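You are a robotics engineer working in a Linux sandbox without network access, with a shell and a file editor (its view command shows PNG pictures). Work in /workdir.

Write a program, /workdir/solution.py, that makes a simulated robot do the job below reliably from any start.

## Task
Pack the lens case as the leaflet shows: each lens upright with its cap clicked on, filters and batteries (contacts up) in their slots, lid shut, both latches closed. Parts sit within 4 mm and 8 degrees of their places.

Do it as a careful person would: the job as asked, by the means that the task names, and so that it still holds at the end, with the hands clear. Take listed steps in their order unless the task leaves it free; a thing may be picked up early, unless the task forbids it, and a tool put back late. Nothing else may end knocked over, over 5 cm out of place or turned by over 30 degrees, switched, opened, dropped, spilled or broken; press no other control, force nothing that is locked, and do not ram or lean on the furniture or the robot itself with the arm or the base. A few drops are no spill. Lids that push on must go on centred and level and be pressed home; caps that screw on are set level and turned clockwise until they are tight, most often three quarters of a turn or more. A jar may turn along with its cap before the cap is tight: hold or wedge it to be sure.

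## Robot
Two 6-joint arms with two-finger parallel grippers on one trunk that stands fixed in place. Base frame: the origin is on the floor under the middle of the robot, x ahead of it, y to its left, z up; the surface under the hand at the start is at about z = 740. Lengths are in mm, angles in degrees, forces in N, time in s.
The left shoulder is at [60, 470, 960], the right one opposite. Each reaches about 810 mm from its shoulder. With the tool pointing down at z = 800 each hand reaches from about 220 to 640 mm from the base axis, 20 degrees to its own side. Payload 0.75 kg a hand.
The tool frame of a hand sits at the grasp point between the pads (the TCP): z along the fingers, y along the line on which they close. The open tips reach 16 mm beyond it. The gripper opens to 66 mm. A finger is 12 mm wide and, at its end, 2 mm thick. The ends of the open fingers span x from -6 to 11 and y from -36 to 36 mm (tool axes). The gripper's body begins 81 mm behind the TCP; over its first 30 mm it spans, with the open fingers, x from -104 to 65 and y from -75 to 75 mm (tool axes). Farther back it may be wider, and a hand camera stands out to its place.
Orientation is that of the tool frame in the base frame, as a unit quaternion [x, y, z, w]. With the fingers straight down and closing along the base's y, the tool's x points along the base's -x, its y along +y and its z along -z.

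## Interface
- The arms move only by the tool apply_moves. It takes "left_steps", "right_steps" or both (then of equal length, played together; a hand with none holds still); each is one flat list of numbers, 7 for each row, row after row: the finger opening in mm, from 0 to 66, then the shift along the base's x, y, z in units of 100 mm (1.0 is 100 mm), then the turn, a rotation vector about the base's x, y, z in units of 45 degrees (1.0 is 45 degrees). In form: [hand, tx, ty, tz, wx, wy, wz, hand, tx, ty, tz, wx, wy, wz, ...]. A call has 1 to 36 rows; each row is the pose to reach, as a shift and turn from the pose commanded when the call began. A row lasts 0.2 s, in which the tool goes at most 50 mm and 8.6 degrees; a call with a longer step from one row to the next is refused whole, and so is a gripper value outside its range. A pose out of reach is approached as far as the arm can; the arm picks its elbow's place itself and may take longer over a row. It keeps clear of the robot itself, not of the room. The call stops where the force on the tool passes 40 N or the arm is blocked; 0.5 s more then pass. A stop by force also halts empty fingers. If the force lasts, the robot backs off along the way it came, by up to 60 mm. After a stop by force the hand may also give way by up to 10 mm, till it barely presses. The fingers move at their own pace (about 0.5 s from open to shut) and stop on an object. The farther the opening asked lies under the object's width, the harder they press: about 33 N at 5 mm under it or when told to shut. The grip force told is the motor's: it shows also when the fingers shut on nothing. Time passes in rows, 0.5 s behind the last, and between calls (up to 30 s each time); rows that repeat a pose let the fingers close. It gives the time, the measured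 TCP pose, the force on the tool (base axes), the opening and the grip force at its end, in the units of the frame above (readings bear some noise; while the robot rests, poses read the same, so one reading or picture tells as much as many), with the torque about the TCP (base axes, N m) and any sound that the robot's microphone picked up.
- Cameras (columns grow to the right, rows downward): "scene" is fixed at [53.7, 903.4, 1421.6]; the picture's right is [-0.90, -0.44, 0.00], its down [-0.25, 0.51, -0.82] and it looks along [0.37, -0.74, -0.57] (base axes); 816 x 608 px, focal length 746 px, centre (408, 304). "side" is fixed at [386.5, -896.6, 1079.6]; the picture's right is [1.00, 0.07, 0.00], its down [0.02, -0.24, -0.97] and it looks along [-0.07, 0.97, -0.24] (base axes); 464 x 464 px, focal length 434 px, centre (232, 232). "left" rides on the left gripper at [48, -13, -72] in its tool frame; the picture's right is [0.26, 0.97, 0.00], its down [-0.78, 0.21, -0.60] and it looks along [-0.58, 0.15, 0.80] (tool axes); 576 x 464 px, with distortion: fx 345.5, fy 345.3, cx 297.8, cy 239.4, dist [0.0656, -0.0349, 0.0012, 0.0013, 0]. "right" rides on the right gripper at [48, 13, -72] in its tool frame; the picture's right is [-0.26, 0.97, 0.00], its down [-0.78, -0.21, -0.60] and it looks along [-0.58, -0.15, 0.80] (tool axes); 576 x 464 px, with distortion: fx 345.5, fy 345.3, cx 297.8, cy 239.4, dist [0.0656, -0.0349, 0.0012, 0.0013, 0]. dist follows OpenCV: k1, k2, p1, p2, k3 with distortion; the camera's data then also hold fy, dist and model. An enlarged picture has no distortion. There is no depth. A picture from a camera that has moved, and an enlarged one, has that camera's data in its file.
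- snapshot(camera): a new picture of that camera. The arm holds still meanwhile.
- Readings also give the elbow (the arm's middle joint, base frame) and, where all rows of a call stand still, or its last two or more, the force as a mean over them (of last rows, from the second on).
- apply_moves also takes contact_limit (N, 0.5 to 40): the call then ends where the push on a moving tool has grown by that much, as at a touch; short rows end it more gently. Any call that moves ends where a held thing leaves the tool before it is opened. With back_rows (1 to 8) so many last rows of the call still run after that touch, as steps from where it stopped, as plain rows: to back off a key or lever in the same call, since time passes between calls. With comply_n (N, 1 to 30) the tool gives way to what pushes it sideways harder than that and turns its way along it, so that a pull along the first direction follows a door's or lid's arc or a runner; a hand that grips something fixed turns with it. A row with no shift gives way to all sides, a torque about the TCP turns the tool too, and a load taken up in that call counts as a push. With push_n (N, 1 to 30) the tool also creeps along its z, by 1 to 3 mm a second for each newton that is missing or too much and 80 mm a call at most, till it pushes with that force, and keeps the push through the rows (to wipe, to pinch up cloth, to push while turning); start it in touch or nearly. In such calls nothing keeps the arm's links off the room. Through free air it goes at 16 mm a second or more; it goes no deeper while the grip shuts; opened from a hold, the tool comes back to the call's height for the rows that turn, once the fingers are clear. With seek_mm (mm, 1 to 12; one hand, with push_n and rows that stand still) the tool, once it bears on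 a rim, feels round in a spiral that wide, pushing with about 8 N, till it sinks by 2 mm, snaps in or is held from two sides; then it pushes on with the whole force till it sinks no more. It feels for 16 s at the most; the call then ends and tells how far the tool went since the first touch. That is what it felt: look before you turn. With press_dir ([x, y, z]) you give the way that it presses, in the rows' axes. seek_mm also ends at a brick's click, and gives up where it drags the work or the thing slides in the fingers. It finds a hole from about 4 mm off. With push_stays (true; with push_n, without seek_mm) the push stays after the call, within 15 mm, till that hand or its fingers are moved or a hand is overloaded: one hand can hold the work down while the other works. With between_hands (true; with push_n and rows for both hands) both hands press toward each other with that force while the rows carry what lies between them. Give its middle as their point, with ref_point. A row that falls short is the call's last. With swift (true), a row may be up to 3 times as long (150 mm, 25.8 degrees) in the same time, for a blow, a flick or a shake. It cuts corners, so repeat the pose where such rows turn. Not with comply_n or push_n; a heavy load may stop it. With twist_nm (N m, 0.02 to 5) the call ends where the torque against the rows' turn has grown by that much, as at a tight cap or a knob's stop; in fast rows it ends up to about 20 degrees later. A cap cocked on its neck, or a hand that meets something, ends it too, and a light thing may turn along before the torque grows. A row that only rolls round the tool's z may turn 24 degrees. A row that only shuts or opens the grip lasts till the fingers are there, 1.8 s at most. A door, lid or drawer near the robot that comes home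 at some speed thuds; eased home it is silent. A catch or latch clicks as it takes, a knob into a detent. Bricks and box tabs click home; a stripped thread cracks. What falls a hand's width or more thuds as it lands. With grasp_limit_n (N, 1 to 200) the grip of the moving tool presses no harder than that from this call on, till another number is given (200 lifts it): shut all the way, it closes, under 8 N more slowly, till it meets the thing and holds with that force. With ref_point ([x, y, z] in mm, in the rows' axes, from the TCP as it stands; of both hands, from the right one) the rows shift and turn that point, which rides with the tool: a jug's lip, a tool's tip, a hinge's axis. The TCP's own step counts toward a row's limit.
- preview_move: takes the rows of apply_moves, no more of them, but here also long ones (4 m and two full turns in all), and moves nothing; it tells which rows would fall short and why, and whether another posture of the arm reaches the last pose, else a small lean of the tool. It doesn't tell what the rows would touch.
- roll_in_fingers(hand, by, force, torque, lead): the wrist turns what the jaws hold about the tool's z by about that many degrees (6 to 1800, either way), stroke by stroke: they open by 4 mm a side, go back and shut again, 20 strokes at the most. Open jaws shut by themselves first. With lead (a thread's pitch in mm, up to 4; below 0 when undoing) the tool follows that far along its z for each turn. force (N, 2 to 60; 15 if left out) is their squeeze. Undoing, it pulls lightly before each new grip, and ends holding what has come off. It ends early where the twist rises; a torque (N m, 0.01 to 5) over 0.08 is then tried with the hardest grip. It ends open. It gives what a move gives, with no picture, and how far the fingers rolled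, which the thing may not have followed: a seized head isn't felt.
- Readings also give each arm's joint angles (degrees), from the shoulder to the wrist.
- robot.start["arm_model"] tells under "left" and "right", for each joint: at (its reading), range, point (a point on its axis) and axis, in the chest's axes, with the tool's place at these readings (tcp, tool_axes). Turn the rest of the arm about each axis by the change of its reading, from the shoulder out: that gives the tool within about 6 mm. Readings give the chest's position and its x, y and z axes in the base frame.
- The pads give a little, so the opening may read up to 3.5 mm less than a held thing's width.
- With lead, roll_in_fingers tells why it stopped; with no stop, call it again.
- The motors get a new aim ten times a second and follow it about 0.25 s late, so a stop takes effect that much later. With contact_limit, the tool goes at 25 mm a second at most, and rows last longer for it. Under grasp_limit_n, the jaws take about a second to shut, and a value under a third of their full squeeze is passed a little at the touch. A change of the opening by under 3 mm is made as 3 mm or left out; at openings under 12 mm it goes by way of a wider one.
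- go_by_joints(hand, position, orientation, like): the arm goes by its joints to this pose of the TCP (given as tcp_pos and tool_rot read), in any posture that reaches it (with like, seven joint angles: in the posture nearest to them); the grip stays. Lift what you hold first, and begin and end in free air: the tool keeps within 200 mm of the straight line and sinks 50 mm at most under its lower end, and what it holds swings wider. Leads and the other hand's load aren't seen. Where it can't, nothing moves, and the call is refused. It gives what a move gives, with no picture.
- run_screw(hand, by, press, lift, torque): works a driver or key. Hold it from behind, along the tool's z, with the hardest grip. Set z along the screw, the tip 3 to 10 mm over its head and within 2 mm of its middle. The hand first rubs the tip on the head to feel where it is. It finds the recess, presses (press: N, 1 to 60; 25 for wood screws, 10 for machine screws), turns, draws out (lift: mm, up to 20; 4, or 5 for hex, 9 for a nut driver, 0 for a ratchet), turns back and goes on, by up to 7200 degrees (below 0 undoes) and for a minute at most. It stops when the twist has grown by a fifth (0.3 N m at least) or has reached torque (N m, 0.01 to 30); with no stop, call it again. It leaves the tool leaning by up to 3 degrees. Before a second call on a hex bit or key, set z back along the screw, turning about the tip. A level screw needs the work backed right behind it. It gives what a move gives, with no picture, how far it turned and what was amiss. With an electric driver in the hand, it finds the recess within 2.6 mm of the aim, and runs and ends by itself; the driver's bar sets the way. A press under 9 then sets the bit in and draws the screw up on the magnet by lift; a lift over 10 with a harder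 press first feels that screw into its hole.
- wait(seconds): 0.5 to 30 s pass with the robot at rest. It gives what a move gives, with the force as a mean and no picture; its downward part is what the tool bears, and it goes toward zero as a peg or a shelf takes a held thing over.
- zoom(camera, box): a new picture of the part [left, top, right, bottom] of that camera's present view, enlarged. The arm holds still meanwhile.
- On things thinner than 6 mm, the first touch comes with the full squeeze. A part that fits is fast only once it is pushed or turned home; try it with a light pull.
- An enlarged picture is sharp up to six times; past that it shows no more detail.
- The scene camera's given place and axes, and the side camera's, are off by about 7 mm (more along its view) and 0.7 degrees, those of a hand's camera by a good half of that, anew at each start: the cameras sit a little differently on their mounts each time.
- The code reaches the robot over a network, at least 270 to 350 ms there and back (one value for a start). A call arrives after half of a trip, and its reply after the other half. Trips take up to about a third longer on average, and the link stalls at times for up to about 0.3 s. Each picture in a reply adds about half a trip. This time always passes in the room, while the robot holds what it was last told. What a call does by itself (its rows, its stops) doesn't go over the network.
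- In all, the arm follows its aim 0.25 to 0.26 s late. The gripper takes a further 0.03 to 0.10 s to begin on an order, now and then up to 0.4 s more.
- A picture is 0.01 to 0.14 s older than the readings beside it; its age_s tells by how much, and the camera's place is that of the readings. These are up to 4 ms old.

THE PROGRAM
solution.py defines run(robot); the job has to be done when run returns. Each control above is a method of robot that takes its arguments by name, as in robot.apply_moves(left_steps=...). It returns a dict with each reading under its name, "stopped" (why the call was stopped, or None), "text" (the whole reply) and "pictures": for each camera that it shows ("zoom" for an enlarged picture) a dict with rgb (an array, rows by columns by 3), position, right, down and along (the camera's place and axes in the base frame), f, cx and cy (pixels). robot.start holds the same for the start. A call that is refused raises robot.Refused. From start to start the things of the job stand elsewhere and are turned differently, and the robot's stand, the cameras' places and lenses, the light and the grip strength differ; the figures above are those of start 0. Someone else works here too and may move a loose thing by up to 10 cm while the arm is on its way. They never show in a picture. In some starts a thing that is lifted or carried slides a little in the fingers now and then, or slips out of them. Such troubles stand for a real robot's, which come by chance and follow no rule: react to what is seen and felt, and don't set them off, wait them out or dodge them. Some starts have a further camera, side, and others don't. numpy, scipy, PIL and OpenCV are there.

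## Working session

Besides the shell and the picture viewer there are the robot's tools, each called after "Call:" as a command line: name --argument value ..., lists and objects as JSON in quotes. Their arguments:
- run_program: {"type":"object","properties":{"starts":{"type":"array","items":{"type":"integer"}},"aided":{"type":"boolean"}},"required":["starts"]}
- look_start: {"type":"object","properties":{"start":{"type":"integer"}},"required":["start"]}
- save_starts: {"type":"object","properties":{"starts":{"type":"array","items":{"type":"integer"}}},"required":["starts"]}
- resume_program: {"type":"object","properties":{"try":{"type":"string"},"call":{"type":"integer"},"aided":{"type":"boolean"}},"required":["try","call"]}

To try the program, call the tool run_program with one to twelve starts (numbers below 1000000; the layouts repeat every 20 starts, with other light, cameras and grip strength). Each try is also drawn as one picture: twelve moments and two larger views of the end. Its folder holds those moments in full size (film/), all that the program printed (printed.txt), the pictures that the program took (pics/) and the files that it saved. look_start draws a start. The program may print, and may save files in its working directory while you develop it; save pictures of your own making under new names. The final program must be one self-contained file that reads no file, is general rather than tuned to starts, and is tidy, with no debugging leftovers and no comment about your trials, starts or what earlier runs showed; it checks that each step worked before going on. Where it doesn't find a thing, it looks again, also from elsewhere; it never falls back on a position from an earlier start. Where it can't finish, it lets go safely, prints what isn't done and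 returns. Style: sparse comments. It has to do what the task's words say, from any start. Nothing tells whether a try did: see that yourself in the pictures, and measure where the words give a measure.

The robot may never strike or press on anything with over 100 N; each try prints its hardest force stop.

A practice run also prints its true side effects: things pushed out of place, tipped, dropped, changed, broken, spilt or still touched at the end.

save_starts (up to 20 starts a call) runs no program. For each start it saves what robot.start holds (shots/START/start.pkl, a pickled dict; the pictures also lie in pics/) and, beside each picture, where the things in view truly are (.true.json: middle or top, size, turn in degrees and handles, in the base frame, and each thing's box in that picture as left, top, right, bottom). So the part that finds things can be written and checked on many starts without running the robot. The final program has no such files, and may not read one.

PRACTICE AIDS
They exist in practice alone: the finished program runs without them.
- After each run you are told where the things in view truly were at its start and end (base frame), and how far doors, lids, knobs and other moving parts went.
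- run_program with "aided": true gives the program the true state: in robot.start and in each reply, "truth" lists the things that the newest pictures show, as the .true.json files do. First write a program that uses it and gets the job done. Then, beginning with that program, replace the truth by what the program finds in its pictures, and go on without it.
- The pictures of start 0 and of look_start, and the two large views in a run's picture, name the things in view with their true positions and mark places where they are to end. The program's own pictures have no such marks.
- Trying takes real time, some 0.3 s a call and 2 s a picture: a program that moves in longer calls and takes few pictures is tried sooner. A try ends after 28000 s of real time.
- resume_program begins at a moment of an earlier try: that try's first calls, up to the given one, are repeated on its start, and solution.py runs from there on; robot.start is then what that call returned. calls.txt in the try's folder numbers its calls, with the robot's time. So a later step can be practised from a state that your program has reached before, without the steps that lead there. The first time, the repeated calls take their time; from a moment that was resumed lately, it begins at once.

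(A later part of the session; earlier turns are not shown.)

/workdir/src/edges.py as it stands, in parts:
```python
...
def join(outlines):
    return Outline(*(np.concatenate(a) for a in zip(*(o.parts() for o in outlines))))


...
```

Call:
run_program --starts '[0,1,2,4,5,6,7,8,11,13,16,17]' --aided true

```text
start 0: the program ran to its end; ended at 2678 s after 1203 calls; force stops 0; side effects: none; picture: runs/025_start0/film.png
truly, at the start (base frame, mm): wide lens middle [431.0, 207.0, 776.0], turned 0.0 degrees; normal lens middle [518.0, 407.0, 779.0], turned 146.0 degrees; portrait lens middle [525.0, 245.0, 782.0], turned -90.0 degrees; long lens middle [284.0, 255.0, 785.0], turned -52.0 degrees; amber filter middle [330.0, -245.0, 778.0], turned -90.0 degrees; daylight filter middle [330.0, -295.0, 778.0], turned -90.0 degrees; dense filter middle [330.0, -195.0, 778.0], turned -90.0 degrees; camera battery middle [379.0, 277.0, 779.0], turned 100.0 degrees; camera battery middle [393.0, 346.0, 779.0], turned 111.0 degrees; wide lens cap middle [341.0, -344.0, 756.0], turned 3.0 degrees; normal lens cap middle [580.0, -304.0, 753.0], turned -13.0 degrees; portrait lens cap middle [477.0, -200.0, 756.0], turned -156.0 degrees; long lens cap middle [430.0, -300.0, 756.0], turned -90.0 degrees; left case latch middle [287.0, 105.0, 780.0], turned to 75.0 degrees (shut 0.0, open 75.0); lens case lid middle [552.0, 20.0, 882.0], turned to 100.0 degrees (shut 0.0, open 100.0); lens case middle [399.0, 20.0, 773.0], turned -90.0 degrees
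truly, at the end (base frame, mm): wide lens middle [434.0, 125.0, 784.0], turned 58.0 degrees; normal lens middle [433.0, 62.0, 787.0], turned -50.0 degrees; portrait lens middle [436.0, -6.0, 790.0], turned -11.0 degrees; long lens middle [434.0, -80.0, 793.0], turned 79.0 degrees; amber filter middle [356.0, 133.0, 784.0], turned 90.0 degrees; daylight filter middle [357.0, 90.0, 784.0], turned 89.0 degrees; dense filter middle [356.0, 49.0, 800.0], turned 90.0 degrees; camera battery middle [357.0, -79.0, 787.0], turned -90.0 degrees; camera battery middle [357.0, -20.0, 787.0], turned -90.0 degrees; wide lens cap middle [434.0, 125.0, 812.0], turned 4.0 degrees; normal lens cap middle [433.0, 62.0, 818.0], turned 20.0 degrees; portrait lens cap middle [436.0, -6.0, 824.0], turned 133.0 degrees; long lens cap middle [434.0, -80.0, 830.0], turned 32.0 degrees; leaflet middle [691.0, 380.0, 873.0], turned -92.0 degrees; left case latch middle [288.0, 105.0, 780.0], turned to 75.0 degrees (shut 0.0, open 75.0); right case latch middle [288.0, -65.0, 780.0], turned to 75.0 degrees (shut 0.0, open 75.0)
truly, parts that move: left case latch turns from 0 (shut) to 75 (open) degrees: 75 at the start, 75 to 75 on the way, 75 at the end; lens case lid turns from 0 (shut) to 100 (open) degrees: 100 at the start, 100 to 100 on the way, 100 at the end; right case latch turns from 0 (shut) to 75 (open) degrees: 75 at the start, 75 to 75 on the way, 75 at the end
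Not done: grey filter is not packed; the lid and the latches are open

start 1: the program ran to its end; ended at 1582 s after 638 calls; force stops 0; side effects: none; picture: runs/025_start1/film.png
truly, at the start (base frame, mm): wide lens middle [426.0, 212.0, 776.0], turned 165.0 degrees; normal lens middle [541.0, 480.0, 764.0], turned -6.0 degrees; portrait lens middle [557.0, 290.0, 782.0], turned 94.0 degrees; long lens middle [437.0, 335.0, 785.0], turned 149.0 degrees; amber filter middle [330.0, -245.0, 778.0], turned -90.0 degrees; daylight filter middle [330.0, -295.0, 778.0], turned -90.0 degrees; dense filter middle [330.0, -195.0, 778.0], turned -90.0 degrees; camera battery middle [316.0, 294.0, 779.0], turned -25.0 degrees; camera battery middle [302.0, 378.0, 779.0], turned 167.0 degrees; wide lens cap middle [430.0, -378.0, 756.0], turned 90.0 degrees; normal lens cap middle [411.0, -182.0, 756.0], turned 37.0 degrees; portrait lens cap middle [539.0, -163.0, 756.0], turned -177.0 degrees; long lens cap middle [477.0, -267.0, 756.0], turned 97.0 degrees; left case latch middle [287.0, 105.0, 780.0], turned to 75.0 degrees (shut 0.0, open 75.0); lens case middle [399.0, 20.0, 773.0], turned -90.0 degrees; lens case lid middle [552.0, 20.0, 882.0], turned to 100.0 degrees (shut 0.0, open 100.0)
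truly, at the end (base frame, mm): wide lens middle [433.0, 121.0, 784.0], turned -103.0 degrees; normal lens middle [433.0, 61.0, 787.0], turned 2.0 degrees; portrait lens middle [434.0, -7.0, 790.0], turned 90.0 degrees; long lens middle [435.0, -83.0, 793.0], turned -101.0 degrees; amber filter middle [356.0, 132.0, 784.0], turned 90.0 degrees; daylight filter middle [356.0, 89.0, 784.0], turned 90.0 degrees; dense filter middle [356.0, 46.0, 784.0], turned 90.0 degrees; camera battery middle [356.0, -22.0, 787.0], turned 91.0 degrees; camera battery middle [354.0, -81.0, 787.0], turned -90.0 degrees; wide lens cap middle [433.0, 121.0, 812.0], turned 146.0 degrees; long lens cap middle [435.0, -83.0, 830.0], turned -113.0 degrees; right case latch middle [307.0, -66.0, 795.0], turned to -0.0 degrees (shut 0.0, open 75.0); left case latch middle [307.0, 104.0, 795.0], turned to -0.0 degrees (shut 0.0, open 75.0); white lead middle [640.0, -276.0, 743.0]
truly, parts that move: left case latch turns from 0 (shut) to 75 (open) degrees: 75 at the start, -0 to 75 on the way, -0 at the end; lens case lid turns from 0 (shut) to 100 (open) degrees: 100 at the start, -0 to 100 on the way, -0 at the end; right case latch turns from 0 (shut) to 75 (open) degrees: 75 at the start, -0 to 75 on the way, -0 at the end
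The case is packed, shut and latched.

start 2: the program ran to its end; ended at 3280 s after 1384 calls; force stops 0; side effects: none; picture: runs/025_start2/film.png
truly, at the start (base frame, mm): wide lens middle [293.0, 234.0, 776.0], turned 47.0 degrees; normal lens middle [313.0, 399.0, 779.0], turned -170.0 degrees; portrait lens middle [416.0, 224.0, 782.0], turned -16.0 degrees; long lens middle [425.0, 345.0, 785.0], turned -90.0 degrees; amber filter middle [330.0, -245.0, 778.0], turned -90.0 degrees; daylight filter middle [330.0, -295.0, 778.0], turned -90.0 degrees; dense filter middle [330.0, -195.0, 778.0], turned -90.0 degrees; camera battery middle [502.0, 371.0, 779.0], turned 161.0 degrees; camera battery middle [331.0, 317.0, 779.0], turned -132.0 degrees; wide lens cap middle [544.0, -366.0, 756.0], turned 66.0 degrees; normal lens cap middle [407.0, -189.0, 756.0], turned -75.0 degrees; portrait lens cap middle [573.0, -190.0, 756.0], turned 158.0 degrees; long lens cap middle [444.0, -327.0, 756.0], turned -147.0 degrees; left case latch middle [287.0, 105.0, 780.0], turned to 75.0 degrees (shut 0.0, open 75.0); lens case middle [399.0, 20.0, 773.0], turned -90.0 degrees; lens case lid middle [552.0, 20.0, 882.0], turned to 100.0 degrees (shut 0.0, open 100.0)
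truly, at the end (base frame, mm): wide lens middle [432.0, 120.0, 784.0], turned -112.0 degrees; normal lens middle [432.0, 59.0, 787.0], turned 17.0 degrees; portrait lens middle [434.0, -9.0, 790.0], turned 166.0 degrees; long lens middle [431.0, -83.0, 793.0], turned 17.0 degrees; amber filter middle [355.0, 131.0, 784.0], turned 90.0 degrees; daylight filter middle [354.0, 88.0, 784.0], turned 90.0 degrees; dense filter middle [355.0, 46.0, 784.0], turned 92.0 degrees; camera battery middle [354.0, -21.0, 787.0], turned 90.0 degrees; camera battery middle [355.0, -82.0, 787.0], turned -90.0 degrees; wide lens cap middle [432.0, 120.0, 812.0], turned 6.0 degrees; normal lens cap middle [432.0, 59.0, 818.0], turned -171.0 degrees; portrait lens cap middle [434.0, -9.0, 824.0], turned 179.0 degrees; long lens cap middle [431.0, -83.0, 830.0], turned 17.0 degrees; right case latch middle [307.0, -67.0, 795.0], turned to -0.0 degrees (shut 0.0, open 75.0); left case latch middle [307.0, 103.0, 795.0], turned to -0.0 degrees (shut 0.0, open 75.0); white lead middle [640.0, -276.0, 743.0]
truly, parts that move: left case latch turns from 0 (shut) to 75 (open) degrees: 75 at the start, -0 to 75 on the way, -0 at the end; lens case lid turns from 0 (shut) to 100 (open) degrees: 100 at the start, -0 to 100 on the way, -0 at the end; right case latch turns from 0 (shut) to 75 (open) degrees: 75 at the start, -0 to 75 on the way, -0 at the end
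The case is packed, shut and latched.

start 4: the program crashed; ended at 472 s after 180 calls; force stops 0; side effects: none; picture: runs/025_start4/film.png
truly, at the start (base frame, mm): wide lens middle [559.0, 367.0, 776.0], turned 44.0 degrees; normal lens middle [308.0, 412.0, 779.0], turned 48.0 degrees; portrait lens middle [525.0, 245.0, 782.0], turned -90.0 degrees; long lens middle [425.0, 345.0, 785.0], turned -90.0 degrees; amber filter middle [330.0, -245.0, 778.0], turned -90.0 degrees; daylight filter middle [330.0, -295.0, 778.0], turned -90.0 degrees; dense filter middle [330.0, -195.0, 778.0], turned -90.0 degrees; camera battery middle [237.0, 270.0, 750.0], turned 16.0 degrees; camera battery middle [506.0, 297.0, 779.0], turned 93.0 degrees; wide lens cap middle [525.0, -300.0, 756.0], turned -90.0 degrees; normal lens cap middle [531.0, -366.0, 756.0], turned 162.0 degrees; portrait lens cap middle [558.0, -202.0, 756.0], turned -113.0 degrees; long lens cap middle [420.0, -351.0, 756.0], turned 104.0 degrees; left case latch middle [287.0, 105.0, 780.0], turned to 75.0 degrees (shut 0.0, open 75.0); right case latch middle [287.0, -65.0, 780.0], turned to 75.0 degrees (shut 0.0, open 75.0); lens case middle [399.0, 20.0, 773.0], turned -90.0 degrees
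truly, at the end (base frame, mm): wide lens middle [559.0, 367.0, 776.0], turned 44.0 degrees; normal lens middle [308.0, 412.0, 779.0], turned 48.0 degrees; portrait lens middle [525.0, 245.0, 782.0], turned -90.0 degrees; long lens middle [425.0, 345.0, 785.0], turned -90.0 degrees; amber filter middle [330.0, -245.0, 778.0], turned -90.0 degrees; daylight filter middle [330.0, -295.0, 778.0], turned -90.0 degrees; dense filter middle [330.0, -195.0, 778.0], turned -90.0 degrees; camera battery middle [237.0, 270.0, 750.0], turned 16.0 degrees; camera battery middle [506.0, 297.0, 779.0], turned 93.0 degrees; wide lens cap middle [525.0, -300.0, 756.0], turned -90.0 degrees; normal lens cap middle [531.0, -366.0, 756.0], turned 162.0 degrees; portrait lens cap middle [558.0, -202.0, 756.0], turned -113.0 degrees; long lens cap middle [420.0, -351.0, 756.0], turned 104.0 degrees; left case latch middle [287.0, 105.0, 780.0], turned to 75.0 degrees (shut 0.0, open 75.0); leaflet middle [736.0, 402.0, 873.0], turned -91.0 degrees; lens case middle [399.0, 20.0, 773.0], turned -90.0 degrees
truly, parts that move: left case latch turns from 0 (shut) to 75 (open) degrees: 75 at the start, 75 to 75 on the way, 75 at the end; right case latch turns from 0 (shut) to 75 (open) degrees: 75 at the start, 75 to 75 on the way, 75 at the end; lens case lid turns from 0 (shut) to 100 (open) degrees: 100 at the start, 100 to 100 on the way, 100 at the end
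Traceback (most recent call last):
  File "solution.py", line 2141, in run
    try: plain_run(SPY[0])
         ~~~~~~~~~^^^^^^^^
  File "solution.py", line 2056, in run
    undone = job.do()
  File "solution.py", line 2038, in do
    self.pack(part)
    ~~~~~~~~~^^^^^^
  File "solution.py", line 2102, in f
    r = old(self, *a, **kw)
  File "solution.py", line 1694, in pack
    self.locate(part)
    ~~~~~~~~~~~^^^^^^
  File "solution.py", line 1712, in locate
    self.search(other)
    ~~~~~~~~~~~^^^^^^^
  File "solution.py", line 2102, in f
    r = old(self, *a, **kw)
  File "solution.py", line 1653, in search
    views += self.verify(found)
             ~~~~~~~~~~~^^^^^^^
  File "solution.py", line 1661, in verify
    view = self.view_of(T[:3, 3], 215)
                        ~^^^^^^^
TypeError: 'NoneType' object is not subscriptable

start 5: the program ran to its end; ended at 3018 s after 1452 calls; force stops 0; side effects: none; picture: runs/025_start5/film.png
truly, at the start (base frame, mm): wide lens middle [552.0, 341.0, 776.0], turned 175.0 degrees; normal lens middle [501.0, 473.0, 764.0], turned 1.0 degrees; portrait lens middle [545.0, 272.0, 782.0], turned -101.0 degrees; long lens middle [419.0, 329.0, 785.0], turned -105.0 degrees; amber filter middle [330.0, -245.0, 778.0], turned -90.0 degrees; daylight filter middle [330.0, -295.0, 778.0], turned -90.0 degrees; dense filter middle [330.0, -195.0, 778.0], turned -90.0 degrees; camera battery middle [297.0, 269.0, 779.0], turned 70.0 degrees; camera battery middle [300.0, 373.0, 779.0], turned -141.0 degrees; wide lens cap middle [339.0, -348.0, 756.0], turned 69.0 degrees; normal lens cap middle [445.0, -169.0, 756.0], turned 98.0 degrees; portrait lens cap middle [577.0, -313.0, 754.0], turned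 -158.0 degrees; long lens cap middle [477.0, -305.0, 756.0], turned -11.0 degrees; left case latch middle [287.0, 105.0, 780.0], turned to 75.0 degrees (shut 0.0, open 75.0); lens case middle [399.0, 20.0, 773.0], turned -90.0 degrees; lens case lid middle [552.0, 20.0, 882.0], turned to 100.0 degrees (shut 0.0, open 100.0)
truly, at the end (base frame, mm): wide lens middle [432.0, 123.0, 784.0], turned 123.0 degrees; normal lens middle [432.0, 61.0, 787.0], turned 11.0 degrees; portrait lens middle [433.0, -7.0, 790.0], turned -138.0 degrees; long lens middle [432.0, -82.0, 793.0], turned 84.0 degrees; amber filter middle [356.0, 132.0, 784.0], turned 90.0 degrees; daylight filter middle [356.0, 90.0, 784.0], turned 90.0 degrees; dense filter middle [330.0, -195.0, 778.0], turned -90.0 degrees; camera battery middle [354.0, -79.0, 787.0], turned -90.0 degrees; camera battery middle [356.0, -20.0, 787.0], turned 92.0 degrees; wide lens cap middle [432.0, 123.0, 812.0], turned 75.0 degrees; normal lens cap middle [432.0, 61.0, 818.0], turned -30.0 degrees; portrait lens cap middle [433.0, -7.0, 824.0], turned -153.0 degrees; long lens cap middle [432.0, -82.0, 830.0], turned 53.0 degrees; left case latch middle [287.0, 105.0, 780.0], turned to 75.0 degrees (shut 0.0, open 75.0); right case latch middle [287.0, -65.0, 780.0], turned to 75.0 degrees (shut 0.0, open 75.0); leaflet middle [699.0, 409.0, 873.0], turned -91.0 degrees
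truly, parts that move: left case latch turns from 0 (shut) to 75 (open) degrees: 75 at the start, 75 to 75 on the way, 75 at the end; lens case lid turns from 0 (shut) to 100 (open) degrees: 100 at the start, 100 to 100 on the way, 100 at the end; right case latch turns from 0 (shut) to 75 (open) degrees: 75 at the start, 75 to 75 on the way, 75 at the end
Not done: grey filter is not packed: the fingers did not close on it; the lid and the latches are open

start 6: the program ran to its end; ended at 1485 s after 630 calls; force stops 0; side effects: none; picture: runs/025_start6/film.png
truly, at the start (base frame, mm): wide lens middle [367.0, 296.0, 776.0], turned -112.0 degrees; normal lens middle [452.0, 289.0, 779.0], turned -108.0 degrees; portrait lens middle [555.0, 313.0, 782.0], turned 100.0 degrees; long lens middle [495.0, 436.0, 785.0], turned 82.0 degrees; amber filter middle [330.0, -195.0, 778.0], turned -90.0 degrees; daylight filter middle [330.0, -245.0, 778.0], turned -90.0 degrees; dense filter middle [330.0, -145.0, 778.0], turned -90.0 degrees; camera battery middle [313.0, 430.0, 779.0], turned -92.0 degrees; camera battery middle [228.0, 363.0, 759.0], turned -110.0 degrees; wide lens cap middle [555.0, -220.0, 756.0], turned 73.0 degrees; normal lens cap middle [322.0, -317.0, 756.0], turned 40.0 degrees; portrait lens cap middle [488.0, -136.0, 756.0], turned -18.0 degrees; long lens cap middle [422.0, -257.0, 756.0], turned -166.0 degrees; right case latch middle [287.0, -15.0, 780.0], turned to 75.0 degrees (shut 0.0, open 75.0); lens case middle [399.0, 70.0, 773.0], turned -90.0 degrees; lens case lid middle [552.0, 70.0, 882.0], turned to 100.0 degrees (shut 0.0, open 100.0)
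truly, at the end (base frame, mm): wide lens middle [432.0, 174.0, 784.0], turned -173.0 degrees; normal lens middle [432.0, 109.0, 787.0], turned 57.0 degrees; portrait lens middle [431.0, 43.0, 790.0], turned 79.0 degrees; long lens middle [431.0, -32.0, 793.0], turned -107.0 degrees; amber filter middle [354.0, 183.0, 784.0], turned 90.0 degrees; daylight filter middle [354.0, 141.0, 784.0], turned 90.0 degrees; dense filter middle [355.0, 98.0, 784.0], turned 90.0 degrees; camera battery middle [354.0, 29.0, 787.0], turned 91.0 degrees; camera battery middle [355.0, -31.0, 787.0], turned 90.0 degrees; wide lens cap middle [432.0, 174.0, 812.0], turned -56.0 degrees; normal lens cap middle [432.0, 109.0, 818.0], turned -65.0 degrees; portrait lens cap middle [431.0, 43.0, 824.0], turned -51.0 degrees; long lens cap middle [431.0, -32.0, 830.0], turned -46.0 degrees; right case latch middle [306.0, -15.0, 795.0], turned to -0.0 degrees (shut 0.0, open 75.0); left case latch middle [306.0, 155.0, 795.0], turned to -0.0 degrees (shut 0.0, open 75.0); white lead middle [640.0, -226.0, 743.0]
truly, parts that move: right case latch turns from 0 (shut) to 75 (open) degrees: 75 at the start, -0 to 75 on the way, -0 at the end; lens case lid turns from 0 (shut) to 100 (open) degrees: 100 at the start, -0 to 100 on the way, -0 at the end; left case latch turns from 0 (shut) to 75 (open) degrees: 75 at the start, -0 to 75 on the way, -0 at the end
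The case is packed, shut and latched.

start 7: the program ran to its end; ended at 3316 s after 1537 calls; force stops 0; side effects: none; picture: runs/025_start7/film.png
truly, at the start (base frame, mm): wide lens middle [357.0, 518.0, 762.0], turned 3.0 degrees; normal lens middle [431.0, 527.0, 764.0], turned 2.0 degrees; portrait lens middle [600.0, 328.0, 782.0], turned -76.0 degrees; long lens middle [516.0, 384.0, 785.0], turned 12.0 degrees; amber filter middle [380.0, -195.0, 778.0], turned -90.0 degrees; daylight filter middle [380.0, -245.0, 778.0], turned -90.0 degrees; dense filter middle [380.0, -145.0, 778.0], turned -90.0 degrees; camera battery middle [349.0, 361.0, 779.0], turned 159.0 degrees; camera battery middle [411.0, 390.0, 779.0], turned -18.0 degrees; wide lens cap middle [624.0, -228.0, 755.0], turned 136.0 degrees; normal lens cap middle [469.0, -128.0, 756.0], turned -147.0 degrees; portrait lens cap middle [562.0, -131.0, 756.0], turned -166.0 degrees; long lens cap middle [491.0, -271.0, 756.0], turned 144.0 degrees; left case latch middle [337.0, 155.0, 780.0], turned to 75.0 degrees (shut 0.0, open 75.0); right case latch middle [337.0, -15.0, 780.0], turned to 75.0 degrees (shut 0.0, open 75.0); lens case middle [449.0, 70.0, 773.0], turned -90.0 degrees
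truly, at the end (base frame, mm): wide lens middle [482.0, 173.0, 784.0], turned 115.0 degrees; normal lens middle [483.0, 110.0, 787.0], turned -82.0 degrees; portrait lens middle [483.0, 42.0, 790.0], turned -91.0 degrees; long lens middle [484.0, -31.0, 793.0], turned 135.0 degrees; amber filter middle [405.0, 182.0, 784.0], turned 90.0 degrees; daylight filter middle [404.0, 139.0, 784.0], turned 90.0 degrees; dense filter middle [404.0, 97.0, 784.0], turned 91.0 degrees; camera battery middle [405.0, -30.0, 787.0], turned 89.0 degrees; camera battery middle [405.0, 29.0, 787.0], turned 90.0 degrees; wide lens cap middle [634.0, -223.0, 762.0], turned -132.0 degrees; normal lens cap middle [483.0, 110.0, 818.0], turned -163.0 degrees; portrait lens cap middle [483.0, 42.0, 824.0], turned 131.0 degrees; long lens cap middle [484.0, -31.0, 830.0], turned -42.0 degrees; left case latch middle [336.0, 154.0, 780.0], turned to 75.0 degrees (shut 0.0, open 75.0); right case latch middle [337.0, -16.0, 780.0], turned to 75.0 degrees (shut 0.0, open 75.0); white lead middle [690.0, -226.0, 743.0]
truly, parts that move: left case latch turns from 0 (shut) to 75 (open) degrees: 75 at the start, 75 to 75 on the way, 75 at the end; right case latch turns from 0 (shut) to 75 (open) degrees: 75 at the start, 75 to 75 on the way, 75 at the end; lens case lid turns from 0 (shut) to 100 (open) degrees: 100 at the start, 100 to 100 on the way, 100 at the end
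Not done: green cap is not packed: it was not found; the lid and the latches are open

start 8: the program ran to its end; ended at 1584 s after 663 calls; force stops 0; side effects: none; picture: runs/025_start8/film.png
truly, at the start (base frame, mm): wide lens middle [310.0, 476.0, 762.0], turned 177.0 degrees; normal lens middle [514.0, 398.0, 779.0], turned -41.0 degrees; portrait lens middle [511.0, 213.0, 782.0], turned -24.0 degrees; long lens middle [359.0, 314.0, 785.0], turned 89.0 degrees; amber filter middle [330.0, -245.0, 778.0], turned -90.0 degrees; daylight filter middle [330.0, -295.0, 778.0], turned -90.0 degrees; dense filter middle [330.0, -195.0, 778.0], turned -90.0 degrees; camera battery middle [285.0, 283.0, 779.0], turned -90.0 degrees; camera battery middle [287.0, 329.0, 779.0], turned 123.0 degrees; wide lens cap middle [583.0, -341.0, 752.0], turned -87.0 degrees; normal lens cap middle [445.0, -188.0, 756.0], turned 123.0 degrees; portrait lens cap middle [548.0, -239.0, 756.0], turned -140.0 degrees; long lens cap middle [444.0, -315.0, 756.0], turned -136.0 degrees; left case latch middle [287.0, 105.0, 780.0], turned to 75.0 degrees (shut 0.0, open 75.0); right case latch middle [287.0, -65.0, 780.0], turned to 75.0 degrees (shut 0.0, open 75.0); lens case lid middle [552.0, 20.0, 882.0], turned to 100.0 degrees (shut 0.0, open 100.0)
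truly, at the end (base frame, mm): wide lens middle [431.0, 123.0, 784.0], turned 52.0 degrees; normal lens middle [431.0, 59.0, 787.0], turned 169.0 degrees; portrait lens middle [432.0, -8.0, 790.0], turned 67.0 degrees; long lens middle [433.0, -82.0, 793.0], turned -78.0 degrees; amber filter middle [353.0, 131.0, 784.0], turned 90.0 degrees; daylight filter middle [354.0, 91.0, 784.0], turned -90.0 degrees; dense filter middle [354.0, 47.0, 784.0], turned 90.0 degrees; camera battery middle [354.0, -80.0, 787.0], turned 89.0 degrees; camera battery middle [354.0, -19.0, 787.0], turned -90.0 degrees; wide lens cap middle [431.0, 123.0, 812.0], turned -42.0 degrees; normal lens cap middle [431.0, 59.0, 818.0], turned 38.0 degrees; portrait lens cap middle [432.0, -8.0, 824.0], turned 169.0 degrees; long lens cap middle [433.0, -82.0, 830.0], turned 46.0 degrees; right case latch middle [306.0, -65.0, 795.0], turned to -0.0 degrees (shut 0.0, open 75.0); left case latch middle [306.0, 105.0, 795.0], turned to -0.0 degrees (shut 0.0, open 75.0); white lead middle [640.0, -276.0, 743.0]
truly, parts that move: left case latch turns from 0 (shut) to 75 (open) degrees: 75 at the start, -0 to 75 on the way, -0 at the end; right case latch turns from 0 (shut) to 75 (open) degrees: 75 at the start, -0 to 75 on the way, -0 at the end; lens case lid turns from 0 (shut) to 100 (open) degrees: 100 at the start, -0 to 100 on the way, -0 at the end
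The case is packed, shut and latched.

start 11: the program ran to its end; ended at 1430 s after 592 calls; force stops 0; side effects: none; picture: runs/025_start11/film.png
truly, at the start (base frame, mm): wide lens middle [362.0, 204.0, 776.0], turned -101.0 degrees; normal lens middle [356.0, 440.0, 774.0], turned -153.0 degrees; portrait lens middle [543.0, 401.0, 782.0], turned -160.0 degrees; long lens middle [453.0, 325.0, 785.0], turned -97.0 degrees; amber filter middle [330.0, -245.0, 778.0], turned -90.0 degrees; daylight filter middle [330.0, -295.0, 778.0], turned -90.0 degrees; dense filter middle [330.0, -195.0, 778.0], turned -90.0 degrees; camera battery middle [234.0, 241.0, 750.0], turned -63.0 degrees; camera battery middle [445.0, 396.0, 779.0], turned 166.0 degrees; wide lens cap middle [471.0, -193.0, 756.0], turned -96.0 degrees; normal lens cap middle [393.0, -196.0, 756.0], turned -90.0 degrees; portrait lens cap middle [561.0, -160.0, 756.0], turned -65.0 degrees; long lens cap middle [445.0, -331.0, 756.0], turned 78.0 degrees; left case latch middle [287.0, 105.0, 780.0], turned to 75.0 degrees (shut 0.0, open 75.0); lens case lid middle [552.0, 20.0, 882.0], turned to 100.0 degrees (shut 0.0, open 100.0); lens case middle [399.0, 20.0, 773.0], turned -90.0 degrees
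truly, at the end (base frame, mm): wide lens middle [431.0, 122.0, 784.0], turned 120.0 degrees; normal lens middle [431.0, 60.0, 787.0], turned -155.0 degrees; portrait lens middle [432.0, -9.0, 790.0], turned 65.0 degrees; long lens middle [431.0, -83.0, 793.0], turned 8.0 degrees; amber filter middle [353.0, 130.0, 784.0], turned 90.0 degrees; daylight filter middle [353.0, 88.0, 784.0], turned 90.0 degrees; dense filter middle [353.0, 47.0, 784.0], turned -90.0 degrees; camera battery middle [353.0, -80.0, 787.0], turned 90.0 degrees; camera battery middle [353.0, -20.0, 787.0], turned -90.0 degrees; wide lens cap middle [431.0, 122.0, 812.0], turned -174.0 degrees; normal lens cap middle [431.0, 60.0, 818.0], turned 168.0 degrees; portrait lens cap middle [432.0, -9.0, 824.0], turned -170.0 degrees; long lens cap middle [431.0, -83.0, 830.0], turned -42.0 degrees; right case latch middle [306.0, -66.0, 795.0], turned to -0.0 degrees (shut 0.0, open 75.0); left case latch middle [306.0, 104.0, 795.0], turned to -0.0 degrees (shut 0.0, open 75.0); white lead middle [640.0, -276.0, 743.0]
truly, parts that move: left case latch turns from 0 (shut) to 75 (open) degrees: 75 at the start, -0 to 75 on the way, -0 at the end; lens case lid turns from 0 (shut) to 100 (open) degrees: 100 at the start, -0 to 100 on the way, -0 at the end; right case latch turns from 0 (shut) to 75 (open) degrees: 75 at the start, -0 to 75 on the way, -0 at the end
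The case is packed, shut and latched.

start 13: the program ran to its end; ended at 5403 s after 2655 calls; force stops 0; side effects: none; picture: runs/025_start13/film.png
truly, at the start (base frame, mm): wide lens middle [485.0, 471.0, 762.0], turned -175.0 degrees; normal lens middle [525.0, 345.0, 779.0], turned -90.0 degrees; portrait lens middle [490.0, 249.0, 782.0], turned 57.0 degrees; long lens middle [405.0, 347.0, 785.0], turned 26.0 degrees; amber filter middle [330.0, -245.0, 778.0], turned -90.0 degrees; daylight filter middle [330.0, -295.0, 778.0], turned -90.0 degrees; dense filter middle [330.0, -195.0, 778.0], turned -90.0 degrees; camera battery middle [419.0, 271.0, 779.0], turned -99.0 degrees; camera battery middle [329.0, 302.0, 779.0], turned -139.0 degrees; wide lens cap middle [540.0, -347.0, 756.0], turned -122.0 degrees; normal lens cap middle [352.0, -364.0, 756.0], turned -138.0 degrees; portrait lens cap middle [494.0, -199.0, 756.0], turned 180.0 degrees; long lens cap middle [409.0, -277.0, 756.0], turned -177.0 degrees; left case latch middle [287.0, 105.0, 780.0], turned to 75.0 degrees (shut 0.0, open 75.0); right case latch middle [287.0, -65.0, 780.0], turned to 75.0 degrees (shut 0.0, open 75.0); lens case lid middle [552.0, 20.0, 882.0], turned to 100.0 degrees (shut 0.0, open 100.0)
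truly, at the end (base frame, mm): wide lens middle [417.0, 118.0, 784.0], turned 64.0 degrees; normal lens middle [422.0, 55.0, 787.0], turned 122.0 degrees; portrait lens middle [426.0, -11.0, 790.0], turned 133.0 degrees; long lens middle [431.0, -86.0, 793.0], turned 128.0 degrees; amber filter middle [338.0, 121.0, 784.0], turned 92.0 degrees; daylight filter middle [341.0, 79.0, 784.0], turned 94.0 degrees; dense filter middle [355.0, 36.0, 794.0], turned 176.0 degrees; camera battery middle [354.0, -91.0, 787.0], turned 94.0 degrees; camera battery middle [349.0, -30.0, 787.0], turned -86.0 degrees; wide lens cap middle [541.0, -347.0, 756.0], turned -122.0 degrees; normal lens cap middle [353.0, -364.0, 756.0], turned -138.0 degrees; portrait lens cap middle [495.0, -199.0, 756.0], turned -180.0 degrees; long lens cap middle [454.0, -337.0, 756.0], turned 179.0 degrees; right case latch middle [284.0, -80.0, 780.0], turned to 75.0 degrees (shut 0.0, open 75.0); leaflet middle [691.0, 436.0, 873.0], turned -92.0 degrees; left case latch middle [272.0, 89.0, 780.0], turned to 75.0 degrees (shut 0.0, open 75.0)
truly, parts that move: left case latch turns from 0 (shut) to 75 (open) degrees: 75 at the start, 75 to 75 on the way, 75 at the end; right case latch turns from 0 (shut) to 75 (open) degrees: 75 at the start, 75 to 75 on the way, 75 at the end; lens case lid turns from 0 (shut) to 100 (open) degrees: 100 at the start, 100 to 100 on the way, 100 at the end
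Not done: green cap is not packed: it is no longer where it was; blue cap is not packed: the fingers did not get round it; yellow cap is not packed: the fingers did not get round it; red cap is not packed: the fingers did not get round it; grey filter is not packed: it is no longer where it was; the lid and the latches are open

start 16: the program ran to its end; ended at 1853 s after 810 calls; force stops 0; side effects: none; picture: runs/025_start16/film.png
truly, at the start (base frame, mm): wide lens middle [231.0, 202.0, 762.0], turned 97.0 degrees; normal lens middle [494.0, 234.0, 779.0], turned -13.0 degrees; portrait lens middle [406.0, 220.0, 782.0], turned 136.0 degrees; long lens middle [479.0, 372.0, 785.0], turned -62.0 degrees; amber filter middle [330.0, -245.0, 778.0], turned -90.0 degrees; daylight filter middle [330.0, -295.0, 778.0], turned -90.0 degrees; dense filter middle [330.0, -195.0, 778.0], turned -90.0 degrees; camera battery middle [344.0, 395.0, 779.0], turned 83.0 degrees; camera battery middle [316.0, 303.0, 779.0], turned 88.0 degrees; wide lens cap middle [567.0, -322.0, 756.0], turned -49.0 degrees; normal lens cap middle [411.0, -189.0, 756.0], turned 30.0 degrees; portrait lens cap middle [568.0, -201.0, 756.0], turned 167.0 degrees; long lens cap middle [371.0, -346.0, 756.0], turned -10.0 degrees; left case latch middle [287.0, 105.0, 780.0], turned to 75.0 degrees (shut 0.0, open 75.0); lens case lid middle [552.0, 20.0, 882.0], turned to 100.0 degrees (shut 0.0, open 100.0); lens case middle [399.0, 20.0, 773.0], turned -90.0 degrees
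truly, at the end (base frame, mm): wide lens middle [430.0, 121.0, 784.0], turned 78.0 degrees; normal lens middle [430.0, 59.0, 787.0], turned 79.0 degrees; portrait lens middle [430.0, -9.0, 790.0], turned -48.0 degrees; long lens middle [431.0, -82.0, 793.0], turned 119.0 degrees; amber filter middle [354.0, 129.0, 784.0], turned 91.0 degrees; daylight filter middle [352.0, 88.0, 784.0], turned 90.0 degrees; dense filter middle [354.0, 47.0, 784.0], turned 90.0 degrees; camera battery middle [355.0, -23.0, 787.0], turned 90.0 degrees; camera battery middle [353.0, -82.0, 787.0], turned -90.0 degrees; wide lens cap middle [430.0, 121.0, 812.0], turned -109.0 degrees; normal lens cap middle [430.0, 59.0, 818.0], turned -60.0 degrees; portrait lens cap middle [430.0, -9.0, 824.0], turned 91.0 degrees; long lens cap middle [431.0, -82.0, 830.0], turned -164.0 degrees; right case latch middle [306.0, -67.0, 795.0], turned to -0.0 degrees (shut 0.0, open 75.0); left case latch middle [305.0, 103.0, 795.0], turned to -0.0 degrees (shut 0.0, open 75.0); leaflet middle [720.0, 427.0, 873.0], turned -88.0 degrees
truly, parts that move: left case latch turns from 0 (shut) to 75 (open) degrees: 75 at the start, -0 to 75 on the way, -0 at the end; lens case lid turns from 0 (shut) to 100 (open) degrees: 100 at the start, -0 to 100 on the way, -0 at the end; right case latch turns from 0 (shut) to 75 (open) degrees: 75 at the start, -0 to 75 on the way, -0 at the end
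The case is packed, shut and latched.

start 17: the program ran to its end; ended at 1405 s after 583 calls; force stops 0; side effects: none; picture: runs/025_start17/film.png
truly, at the start (base frame, mm): wide lens middle [472.0, 441.0, 770.0], turned 27.0 degrees; normal lens middle [543.0, 316.0, 779.0], turned 52.0 degrees; portrait lens middle [261.0, 312.0, 777.0], turned 5.0 degrees; long lens middle [447.0, 334.0, 785.0], turned -157.0 degrees; amber filter middle [330.0, -245.0, 778.0], turned -90.0 degrees; daylight filter middle [330.0, -295.0, 778.0], turned -90.0 degrees; dense filter middle [330.0, -195.0, 778.0], turned -90.0 degrees; camera battery middle [368.0, 285.0, 779.0], turned 50.0 degrees; camera battery middle [341.0, 372.0, 779.0], turned 22.0 degrees; wide lens cap middle [559.0, -283.0, 756.0], turned 156.0 degrees; normal lens cap middle [527.0, -374.0, 756.0], turned -81.0 degrees; portrait lens cap middle [467.0, -182.0, 756.0], turned -81.0 degrees; long lens cap middle [449.0, -279.0, 756.0], turned 34.0 degrees; left case latch middle [287.0, 105.0, 780.0], turned to 75.0 degrees (shut 0.0, open 75.0); right case latch middle [287.0, -65.0, 780.0], turned to 75.0 degrees (shut 0.0, open 75.0); lens case lid middle [552.0, 20.0, 882.0], turned to 100.0 degrees (shut 0.0, open 100.0)
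truly, at the end (base frame, mm): normal lens middle [433.0, 61.0, 787.0], turned 59.0 degrees; portrait lens middle [434.0, -6.0, 790.0], turned 128.0 degrees; long lens middle [434.0, -81.0, 793.0], turned 19.0 degrees; amber filter middle [355.0, 131.0, 784.0], turned 90.0 degrees; daylight filter middle [355.0, 90.0, 784.0], turned 90.0 degrees; dense filter middle [355.0, 48.0, 784.0], turned 90.0 degrees; camera battery middle [355.0, -80.0, 787.0], turned 90.0 degrees; camera battery middle [355.0, -20.0, 787.0], turned 90.0 degrees; wide lens cap middle [432.0, 122.0, 812.0], turned -132.0 degrees; normal lens cap middle [433.0, 61.0, 818.0], turned 140.0 degrees; portrait lens cap middle [434.0, -6.0, 824.0], turned -171.0 degrees; long lens cap middle [434.0, -81.0, 830.0], turned -178.0 degrees; right case latch middle [307.0, -65.0, 795.0], turned to -0.0 degrees (shut 0.0, open 75.0); left case latch middle [306.0, 105.0, 795.0], turned to -0.0 degrees (shut 0.0, open 75.0); leaflet middle [710.0, 397.0, 873.0], turned -84.0 degrees; white lead middle [640.0, -276.0, 743.0]
truly, parts that move: left case latch turns from 0 (shut) to 75 (open) degrees: 75 at the start, -0 to 75 on the way, -0 at the end; right case latch turns from 0 (shut) to 75 (open) degrees: 75 at the start, -0 to 75 on the way, -0 at the end; lens case lid turns from 0 (shut) to 100 (open) degrees: 100 at the start, -0 to 100 on the way, -0 at the end
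The case is packed, shut and latched.
```

```bash
cd /workdir; cat > tools/sm.py <<'E'
"""summary of spy logs: per part calls and setbacks"""
import sys,re,collections
for run in sys.argv[1:]:
    out=[];cur=None
    for l in open(f'/workdir/runs/{run}/log.txt'):
        m=re.match(r'\s*(\d+)\s+(\d+) (.*)',l)
        if not m: continue
        n,t,s=int(m[1]),int(m[2]),m[3]
        if s.startswith(('PACK','LID','LATCH','END')):
            w=s.split();name=(w[1][:2]+(w[2][0] if w[1]!='battery' else '')) if w[0]=='PACK' else s[:7] if w[0]!='END' else s
            cur=dict(name=name,n=n,ev=collections.Counter());out.append(cur)
        elif cur:
            if 'SETBACK' in s: cur['ev'][s.split("(",1)[1][1:24].split("'")[0]]+=1
            elif 'SEEK' in s: cur['ev']['seek']+=1
            elif s.startswith(' search'): cur['ev']['search']+=1
            elif s.startswith(' put at'): cur['ev']['put']+=1
            elif 'thud' in s: cur['ev']['thud']+=1
            elif 'click False' in s: cur['ev']['noclick']+=1
    r=[]
    for a,b in zip(out,out[1:]+[None]):
        if a['ev']['put']==1: del a['ev']['put']
        if a['ev'] or not b: r.append(f"{a['name']}@{a['n']}"+('' if not b else f"+{b['n']-a['n']}")+'['+','.join(f"{k}{'' if v==1 else '*%d'%v}" for k,v in a['ev'].items())+']')
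    print(run,' '.join(r))
E
python3 tools/sm.py $(ls runs | grep ^025)
```

```text
025_start0 rel@137+41[seek*2] grc@178+71[put*2] amf@382+27[seek] blf@409+42[seek] grf@451+287[put*4,seek*4,it does not go in,search*8,the fingers did not clo*7,it is no longer where i] ba@738+198[search*11,stopped in row 6 (left ,put*2,something near it has m*7] grf@964+41[seek] amf@1005+198[search*7,no hand can bring it to*2,it is no longer where i*4] END cpu 185@1203[]
025_start1 bll@69+49[put*2] yel@118+29[seek] rel@147+24[seek] grc@171+59[put*2] rec@320+75[put*2] amf@395+25[seek] blf@420+49[put*2] ba@500+26[seek] ba@526+59[put*3,seek*4,it does not go in*2] END cpu 63@638[]
025_start11 bll@70+35[it is no longer where i,search] rel@129+29[seek] amf@306+40[something near it has m,search] grf@381+34[seek] ba@444+96[put*4,search] END cpu 66@592[]
025_start13 bll@59+27[seek] yel@86+50[the fingers did not get,seek] rel@136+28[seek] grc@164+144[the fingers did not get*12] blc@308+130[the fingers did not get*12] yec@438+155[the fingers did not get*12] rec@593+130[it is no longer where i,search,the fingers did not get*11] amf@723+47[something near it has m,search*2,seek] blf@770+59[seek,search*3,it is no longer where i*2] grf@829+226[seek*2,search*11,it is no longer where i*9,the fingers did not clo*2] ba@1055+46[search*2,something near it has m,seek] grc@1129+159[the fingers did not get*12] blc@1288+132[the fingers did not get*12] yec@1420+163[the fingers did not get*12] rec@1583+139[the fingers did not get*12] grf@1722+171[the fingers did not clo*5,search*11,it is no longer where i*7] grc@1893+157[search*12,it is no longer where i*11,something near it has m] blc@2050+141[search,the fingers did not get*12] yec@2191+171[the fingers did not get*12] rec@2362+129[the fingers did not get*12] grf@2491+164[it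 is no longer where i*8,search*11,the fingers did not clo*4] END cpu 257@2655[]
025_start16 grl@36+123[put*4,search*2,something near it has m] yec@329+82[put*2] rec@411+79[put*2] amf@490+31[seek] grf@561+130[it is no longer where i*5,search*6,the fingers did not clo,seek*2] ba@691+31[seek] END cpu 83@810[]
025_start17 grl@36+34[seek] rel@123+33[seek] grc@156+64[put*2] amf@340+45[something near it has m*2,search*2] grf@408+58[put*2,seek,it does not go in] ba@466+33[seek] END cpu 56@583[]
025_start2 grl@36+589[seek*2,search*11,it was not found*11] bll@625+78[search] grc@766+37[its seat is not ready*12] yec@847+109[no hand can bring it to*7,search*9,it is no longer where i*5] rec@956+64[search*2,something near it has m] amf@1020+52[put*2,seek*2,it does not go in] blf@1072+79[put*2] grf@1151+43[seek*2] ba@1221+32[seek] grl@1253+4[search] END cpu 232@1384[]
025_start4 grl@36+144[search*5,it was not found*2,it is no longer where i] END cpu 103@180[]
025_start5 grc@162+124[put*3,it is no longer where i] blc@286+101[it is no longer where i*2,search,put*2] yec@387+82[put*2] rec@469+222[put*6] amf@691+41[seek] blf@732+36[seek] grf@768+172[it is no longer where i*7,search*11,no hand can bring it to,the fingers did not clo*4] ba@940+32[search,seek*2] ba@972+148[something near it has m*10,search*10] grf@1120+164[it is no longer where i*5,search*11,the fingers did not clo*7] grf@1284+168[search*12,it is no longer where i*6,the fingers did not clo*6] END cpu 138@1452[]
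025_start6 grl@36+45[it is no longer where i,search] rel@132+27[seek] grc@159+69[put*2] amf@349+67[put*2] blf@416+60[put*2] ba@498+28[seek] ba@526+51[put*2,seek] END cpu 65@630[]
025_start7 bll@63+26[seek] yel@89+32[seek] grc@149+99[no hand can bring it to*10,search*11,it is no longer where i*2] blc@248+75[search,put*2] rec@362+113[put*3] amf@475+72[put*2,seek] blf@547+72[put*2,seek] ba@654+24[seek] ba@678+27[seek] grc@705+215[search*11,no hand can bring it to*3,it is no longer where i*6,the fingers did not clo,it was not found*2] ba@920+48[search] grc@968+569[search*12,it was not found*12] END cpu 253@1537[]
025_start8 rec@279+77[put*2] blf@385+69[put*2] grf@454+90[put*3,seek*2,it does not go in] ba@571+39[seek] END cpu 59@663[]
```

```bash
cd /workdir; cat > tools/lg.sh <<'E'
#!/bin/bash
# lg.sh run from to [width] : log lines by call number
awk -v a=$2 -v b=$3 '$1>=a && $1<=b {$2="";print}' /workdir/runs/$1/log.txt | cut -c1-${4:-170}
E
chmod +x tools/lg.sh; tools/lg.sh 025_start13 8 18; tools/lg.sh 025_start13 86 100; echo; tools/lg.sh 025_start13 164 190
```

```text
8  look l 488 d23.8/3.9 case[0.0, 0.1, 0.0]
10  travel l [-12.2, 7.0, 177.1] h-90 t15 s0 miss [0.7, -1.7, 2.6] cpu 0.0
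11  look l 400 d3.6/0.7 case[-0.3, 0.0, -0.0]
12  travel l [-80.0, 420.0, 260.0] h0 t10 s180 miss [0.8, 0.4, 2.3] cpu 0.0
15  look r 462 d19.1/3.6 case[-0.0, 0.1, -0.0]
17  travel r [-9.6, -28.7, 175.7] h90 t25 s0 miss [-2.0, 2.5, 4.5] cpu 0.0
18  look r 333 d7.6/1.4 case[-0.3, 0.2, 0.0]
86  look l 145 d0.7/0.1 case[-0.0, 0.1, -0.0] bl0.69/-0.1/0.7
86  confirm e0.74 off [0.5, 1.2, 1.2] blue lens [29.3, 40.6, 36.0] t0.1 true [29.0, 40.0, 36.0] t0
86  DONE blue lens [29.3, 40.6, 36.0] t0.1 true [29.0, 40.0, 36.0] t0
86  PACK yellow lens [84.7, 229.1, 31.0] t0.2 true [85.0, 229.0, 31.0] t0
86  pick yellow lens [84.7, 229.1, 31.0] t0.2 true [85.0, 229.0, 31.0] t0
86  plan 15 options 1 places cpu 0.2
87  fingers 66 -> 66.0 at [34.2, 37.1, 120.6]
89  travel l [87.0, 230.5, 100.4] h-150 t30 s180 miss [-0.2, 0.9, -0.9] cpu 0.1
90  look l 181 d1.0/0.2 case[0.2, -0.2, 0.0] gl0.64/0.0/0.5 yl0.74/0.2/0.8 b0.93/0.0/0.4 b0.84/0.4/0.6
91  hop miss [-2.4, 0.1, -1.6] bias [-0.1, 0.1, -0.1, 0.0, -0.0, -0.2]
92  look l 163 d0.9/0.1 case[0.2, -0.4, 0.0] gl0.58/-0.0/0.5 yl0.70/0.4/0.9 b0.91/0.0/0.2 b0.82/0.0/0.5
93  hop miss [-0.0, -0.9, 0.2] bias [-0.2, 0.2, -0.1, 0.1, 0.0, -0.2]
94  look l 169 d1.2/0.1 case[0.2, -0.4, 0.0] gl0.61/-0.1/0.6 yl0.70/0.4/0.9 b0.89/0.0/0.2 b0.86/0.0/0.5
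95  hop miss [0.2, -0.2, 0.2] bias [-0.2, 0.2, -0.1, 0.0, 0.1, -0.2]
96  look l 171 d1.2/0.1 case[0.3, -0.5, 0.0] gl0.60/-0.0/0.7 yl0.72/0.4/0.9 b0.80/0.0/0.5
97  SETBACK ('the fingers did not get round it', ['pack', 'pick'])
100  fingers 66 -> 66.0 at [93.0, 232.9, 98.6]

164  look l 78 d0.7/0.1 case[0.4, -0.3, 0.0] rl0.65/0.1/0.7
164  confirm e0.65 off [0.4, 0.3, 0.6] red lens [28.7, -100.6, 42.4] t0.3 true [29.0, -101.0, 42.0] t0
164  DONE red lens [28.7, -100.6, 42.4] t0.3 true [29.0, -101.0, 42.0] t0
164  PACK green cap [134.8, -366.5, 5.7] t0.0 true [135.0, -367.0, 5.0] t0
164  pick green cap [134.8, -366.5, 5.7] t0.0 true [135.0, -367.0, 5.0] t0
164  plan 10 options 10 places cpu 2.0
166  travel l [-80.0, 420.0, 260.0] h0 t10 s180 miss [-1.5, 0.0, 1.1] cpu 0.1
167  fingers 58 -> 57.9 at [-81.1, -420.2, 262.0]
168  travel r [137.6, -363.9, 98.0] h46 t0 s180 miss [-0.2, 1.6, 0.5] cpu 0.0
169  look r 52 d1.7/0.1 case[0.4, -0.3, 0.0] gc0.95/0.8/1.0
170  hop miss [-1.6, 1.8, 0.1] bias [-0.2, 0.0, -0.0, 0.2, -0.1, -0.3]
171  look r 29 d0.6/0.1 case[0.4, -0.3, 0.0] gc0.94/0.7/1.0
172  hop miss [0.7, 0.4, 1.4] bias [-0.2, 0.1, 0.0, 0.2, -0.1, -0.2]
173  look r 31 d0.9/0.1 case[0.4, -0.3, 0.0] gc0.89/0.7/1.0
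174  SETBACK ('the fingers did not get round it', ['pack', 'pick'])
177  fingers 66 -> 66.0 at [142.8, -362.2, 61.3]
178  look r 43 d0.8/0.1 case[0.4, -0.3, 0.0] gc0.94/0.8/1.0
178  pick green cap [134.9, -366.9, 5.8] t0.0 true [135.0, -367.0, 5.0] t0
178  plan 10 options 10 places cpu 1.7
179  fingers 58 -> 57.9 at [142.3, -361.6, 62.2]
180  travel r [134.6, -363.0, 98.0] h111 t0 s180 miss [0.8, 0.5, -0.2] cpu 0.0
181  look r 159 d1.9/0.2 case[0.1, -0.2, 0.0] gc0.96/0.8/1.0 yc0.96/0.7/1.0
182  hop miss [0.8, 1.1, 1.3] bias [-0.3, 0.1, 0.0, 0.1, 0.0, -0.1]
183  look r 99 d1.4/0.1 case[0.1, -0.2, 0.0] gc0.96/0.8/1.0 yc0.86/0.7/1.0
184  hop miss [0.8, 0.5, 0.6] bias [-0.3, 0.1, 0.1, 0.2, 0.0, -0.2]
185  look r 95 d1.5/0.1 case[0.1, -0.2, 0.0] gc0.96/0.8/1.0 yc0.87/0.7/1.0
186  SETBACK ('the fingers did not get round it', ['pack', 'pick'])
189  fingers 66 -> 66.0 at [135.9, -362.5, 58.7]
190  look r 134 d1.3/0.1 case[0.1, -0.2, 0.0] gc0.96/0.8/1.0 yc0.91/0.7/1.0
190  pick green cap [134.9, -366.9, 5.9] t0.1 true [135.0, -367.0, 5.0] t0
190  plan 10 options 10 places cpu 2.0
```

```bash
cd /workdir; tools/lg.sh 025_start4 36 50 | grep -v "identify" ; tools/lg.sh 025_start4 36 36 | grep identify;  tools/lg.sh 025_start4 51 180 | grep -v "None true\|travel\| look" | head -20
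```

```text
36  look r 166 d0.3/0.0 case[0.0, -0.0, 0.0]
36  PACK green lens None true [154.0, 347.0, 25.0] t0
36  search green lens None true [154.0, 347.0, 25.0] t0 None
37  travel r [-80.0, -420.0, 260.0] h0 t10 s180 miss [-0.4, -0.3, 1.2] cpu 0.0
38  travel l [-48.4, 231.2, 200.0] h140 t15 s0 miss [-1.3, -0.6, 1.3] cpu 0.0
39  look l 188 d4.7/0.5 case[0.2, 0.1, 0.0]
40  travel l [60.6, 324.8, 156.9] h160 t25 s0 miss [-0.9, -0.2, 1.7] cpu 0.0
41  look l 67 d1.6/0.5 case[0.2, 0.1, 0.0] yl0.22/0.2/1.0
42  travel l [98.6, 300.1, 200.0] h160 t15 s0 miss [0.7, 0.9, 1.9] cpu 0.0
43  look l 79 d2.7/0.5 case[0.2, 0.1, 0.0]
44  travel l [18.8, 475.3, 197.6] h180 t25 s0 miss [1.3, -0.4, 0.7] cpu 0.0
45  look l 24 d0.4/0.1 case[0.2, 0.1, 0.0]
46  travel l [-115.3, 304.9, 197.6] h140 t25 s0 miss [-0.3, 1.0, 0.7] cpu 0.0
47  look l 173 d1.1/1.3 case[0.2, 0.0, 0.0]
48  travel l [-57.7, 390.1, 155.9] h160 t25 s0 miss [0.8, -1.8, -0.6] cpu 0.0
49  look l 43 d0.6/0.4 case[0.2, 0.0, 0.0]
50  travel l [-135.4, 244.8, 133.4] h140 t25 s0 miss [0.5, 1.6, -0.7] cpu 0.0
36  identify green lens None true [154.0, 347.0, 25.0] t0
36  identify blue lens None true [-97.0, 392.0, 28.0] t0
36  identify yellow lens [138.1, 243.8, 34.4] t2.7 true [120.0, 225.0, 31.0] t0
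36  identify red lens None true [20.0, 325.0, 34.0] t0
36  identify green cap [120.0, -319.5, 5.7] t0.1 true [120.0, -320.0, 5.0] t0
36  identify blue cap [125.9, -385.4, 5.8] t0.1 true [126.0, -386.0, 5.0] t0
36  identify yellow cap [152.8, -221.6, 5.7] t0.1 true [153.0, -222.0, 5.0] t0
36  identify red cap [15.1, -370.5, 5.6] t0.1 true [15.0, -371.0, 5.0] t0
36  identify amber filter [-75.1, -264.0, 26.0] t1.6 true [-75.0, -265.0, 27.0] t0
36  identify blue filter [-74.8, -314.6, 26.8] t0.1 true [-75.0, -315.0, 27.0] t0
36  identify grey filter [-74.8, -215.3, 27.2] t0.2 true [-75.0, -215.0, 27.0] t0
36  identify battery None true [101.0, 277.0, 28.0] t0
36  identify battery None true [101.0, 277.0, 28.0] t0
71  identify yellow lens [139.4, 221.2, 34.4] t1.2 true [120.0, 225.0, 31.0] t0
82  identify battery [-50.9, -203.9, 34.4] t91.4 true [-168.0, 250.0, -1.0] t90
88  SETBACK ('it was not found', ['pack', 'locate', 'search'])
90  fingers 66 -> 65.9 at [199.6, -220.5, 214.2]
94  identify green lens [173.7, 347.5, 25.1] t0.2 true [154.0, 347.0, 25.0] t0
94  identify yellow lens [139.2, 224.1, 31.0] t0.2 true [120.0, 225.0, 31.0] t0
94  identify battery [120.2, 276.6, 28.0] t0.4 true [101.0, 277.0, 28.0] t0
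104  identify green lens [170.5, 346.2, 28.2] t172.5 true [154.0, 347.0, 25.0] t0
104  identify red lens [39.5, 324.1, 34.3] t0.3 true [20.0, 325.0, 34.0] t0
112  identify green lens [173.9, 346.4, 25.0] t0.1 true [154.0, 347.0, 25.0] t0
147  SETBACK ('it was not found', ['pack', 'locate', 'search'])
149  fingers 66 -> 65.9 at [202.4, -217.3, 213.8]
155  identify green lens [173.8, 346.5, 25.1] t0.1 true [154.0, 347.0, 25.0] t0
157  pick green lens [173.6, 346.5, 25.3] t0.5 true [154.0, 347.0, 25.0] t0
157  plan 8 options 1 places cpu 0.2
158  fingers 58 -> 58.1 at [152.9, 359.2, 144.8]
160  SETBACK ('it is no longer where it was', ['pack', 'pick'])
163  fingers 66 -> 65.9 at [166.7, 345.1, 133.4]
166  identify blue lens [-83.1, 391.7, 28.0] t0.1 true [-97.0, 392.0, 28.0] t0
166  identify red lens [34.6, 324.4, 34.1] t0.1 true [20.0, 325.0, 34.0] t0
```

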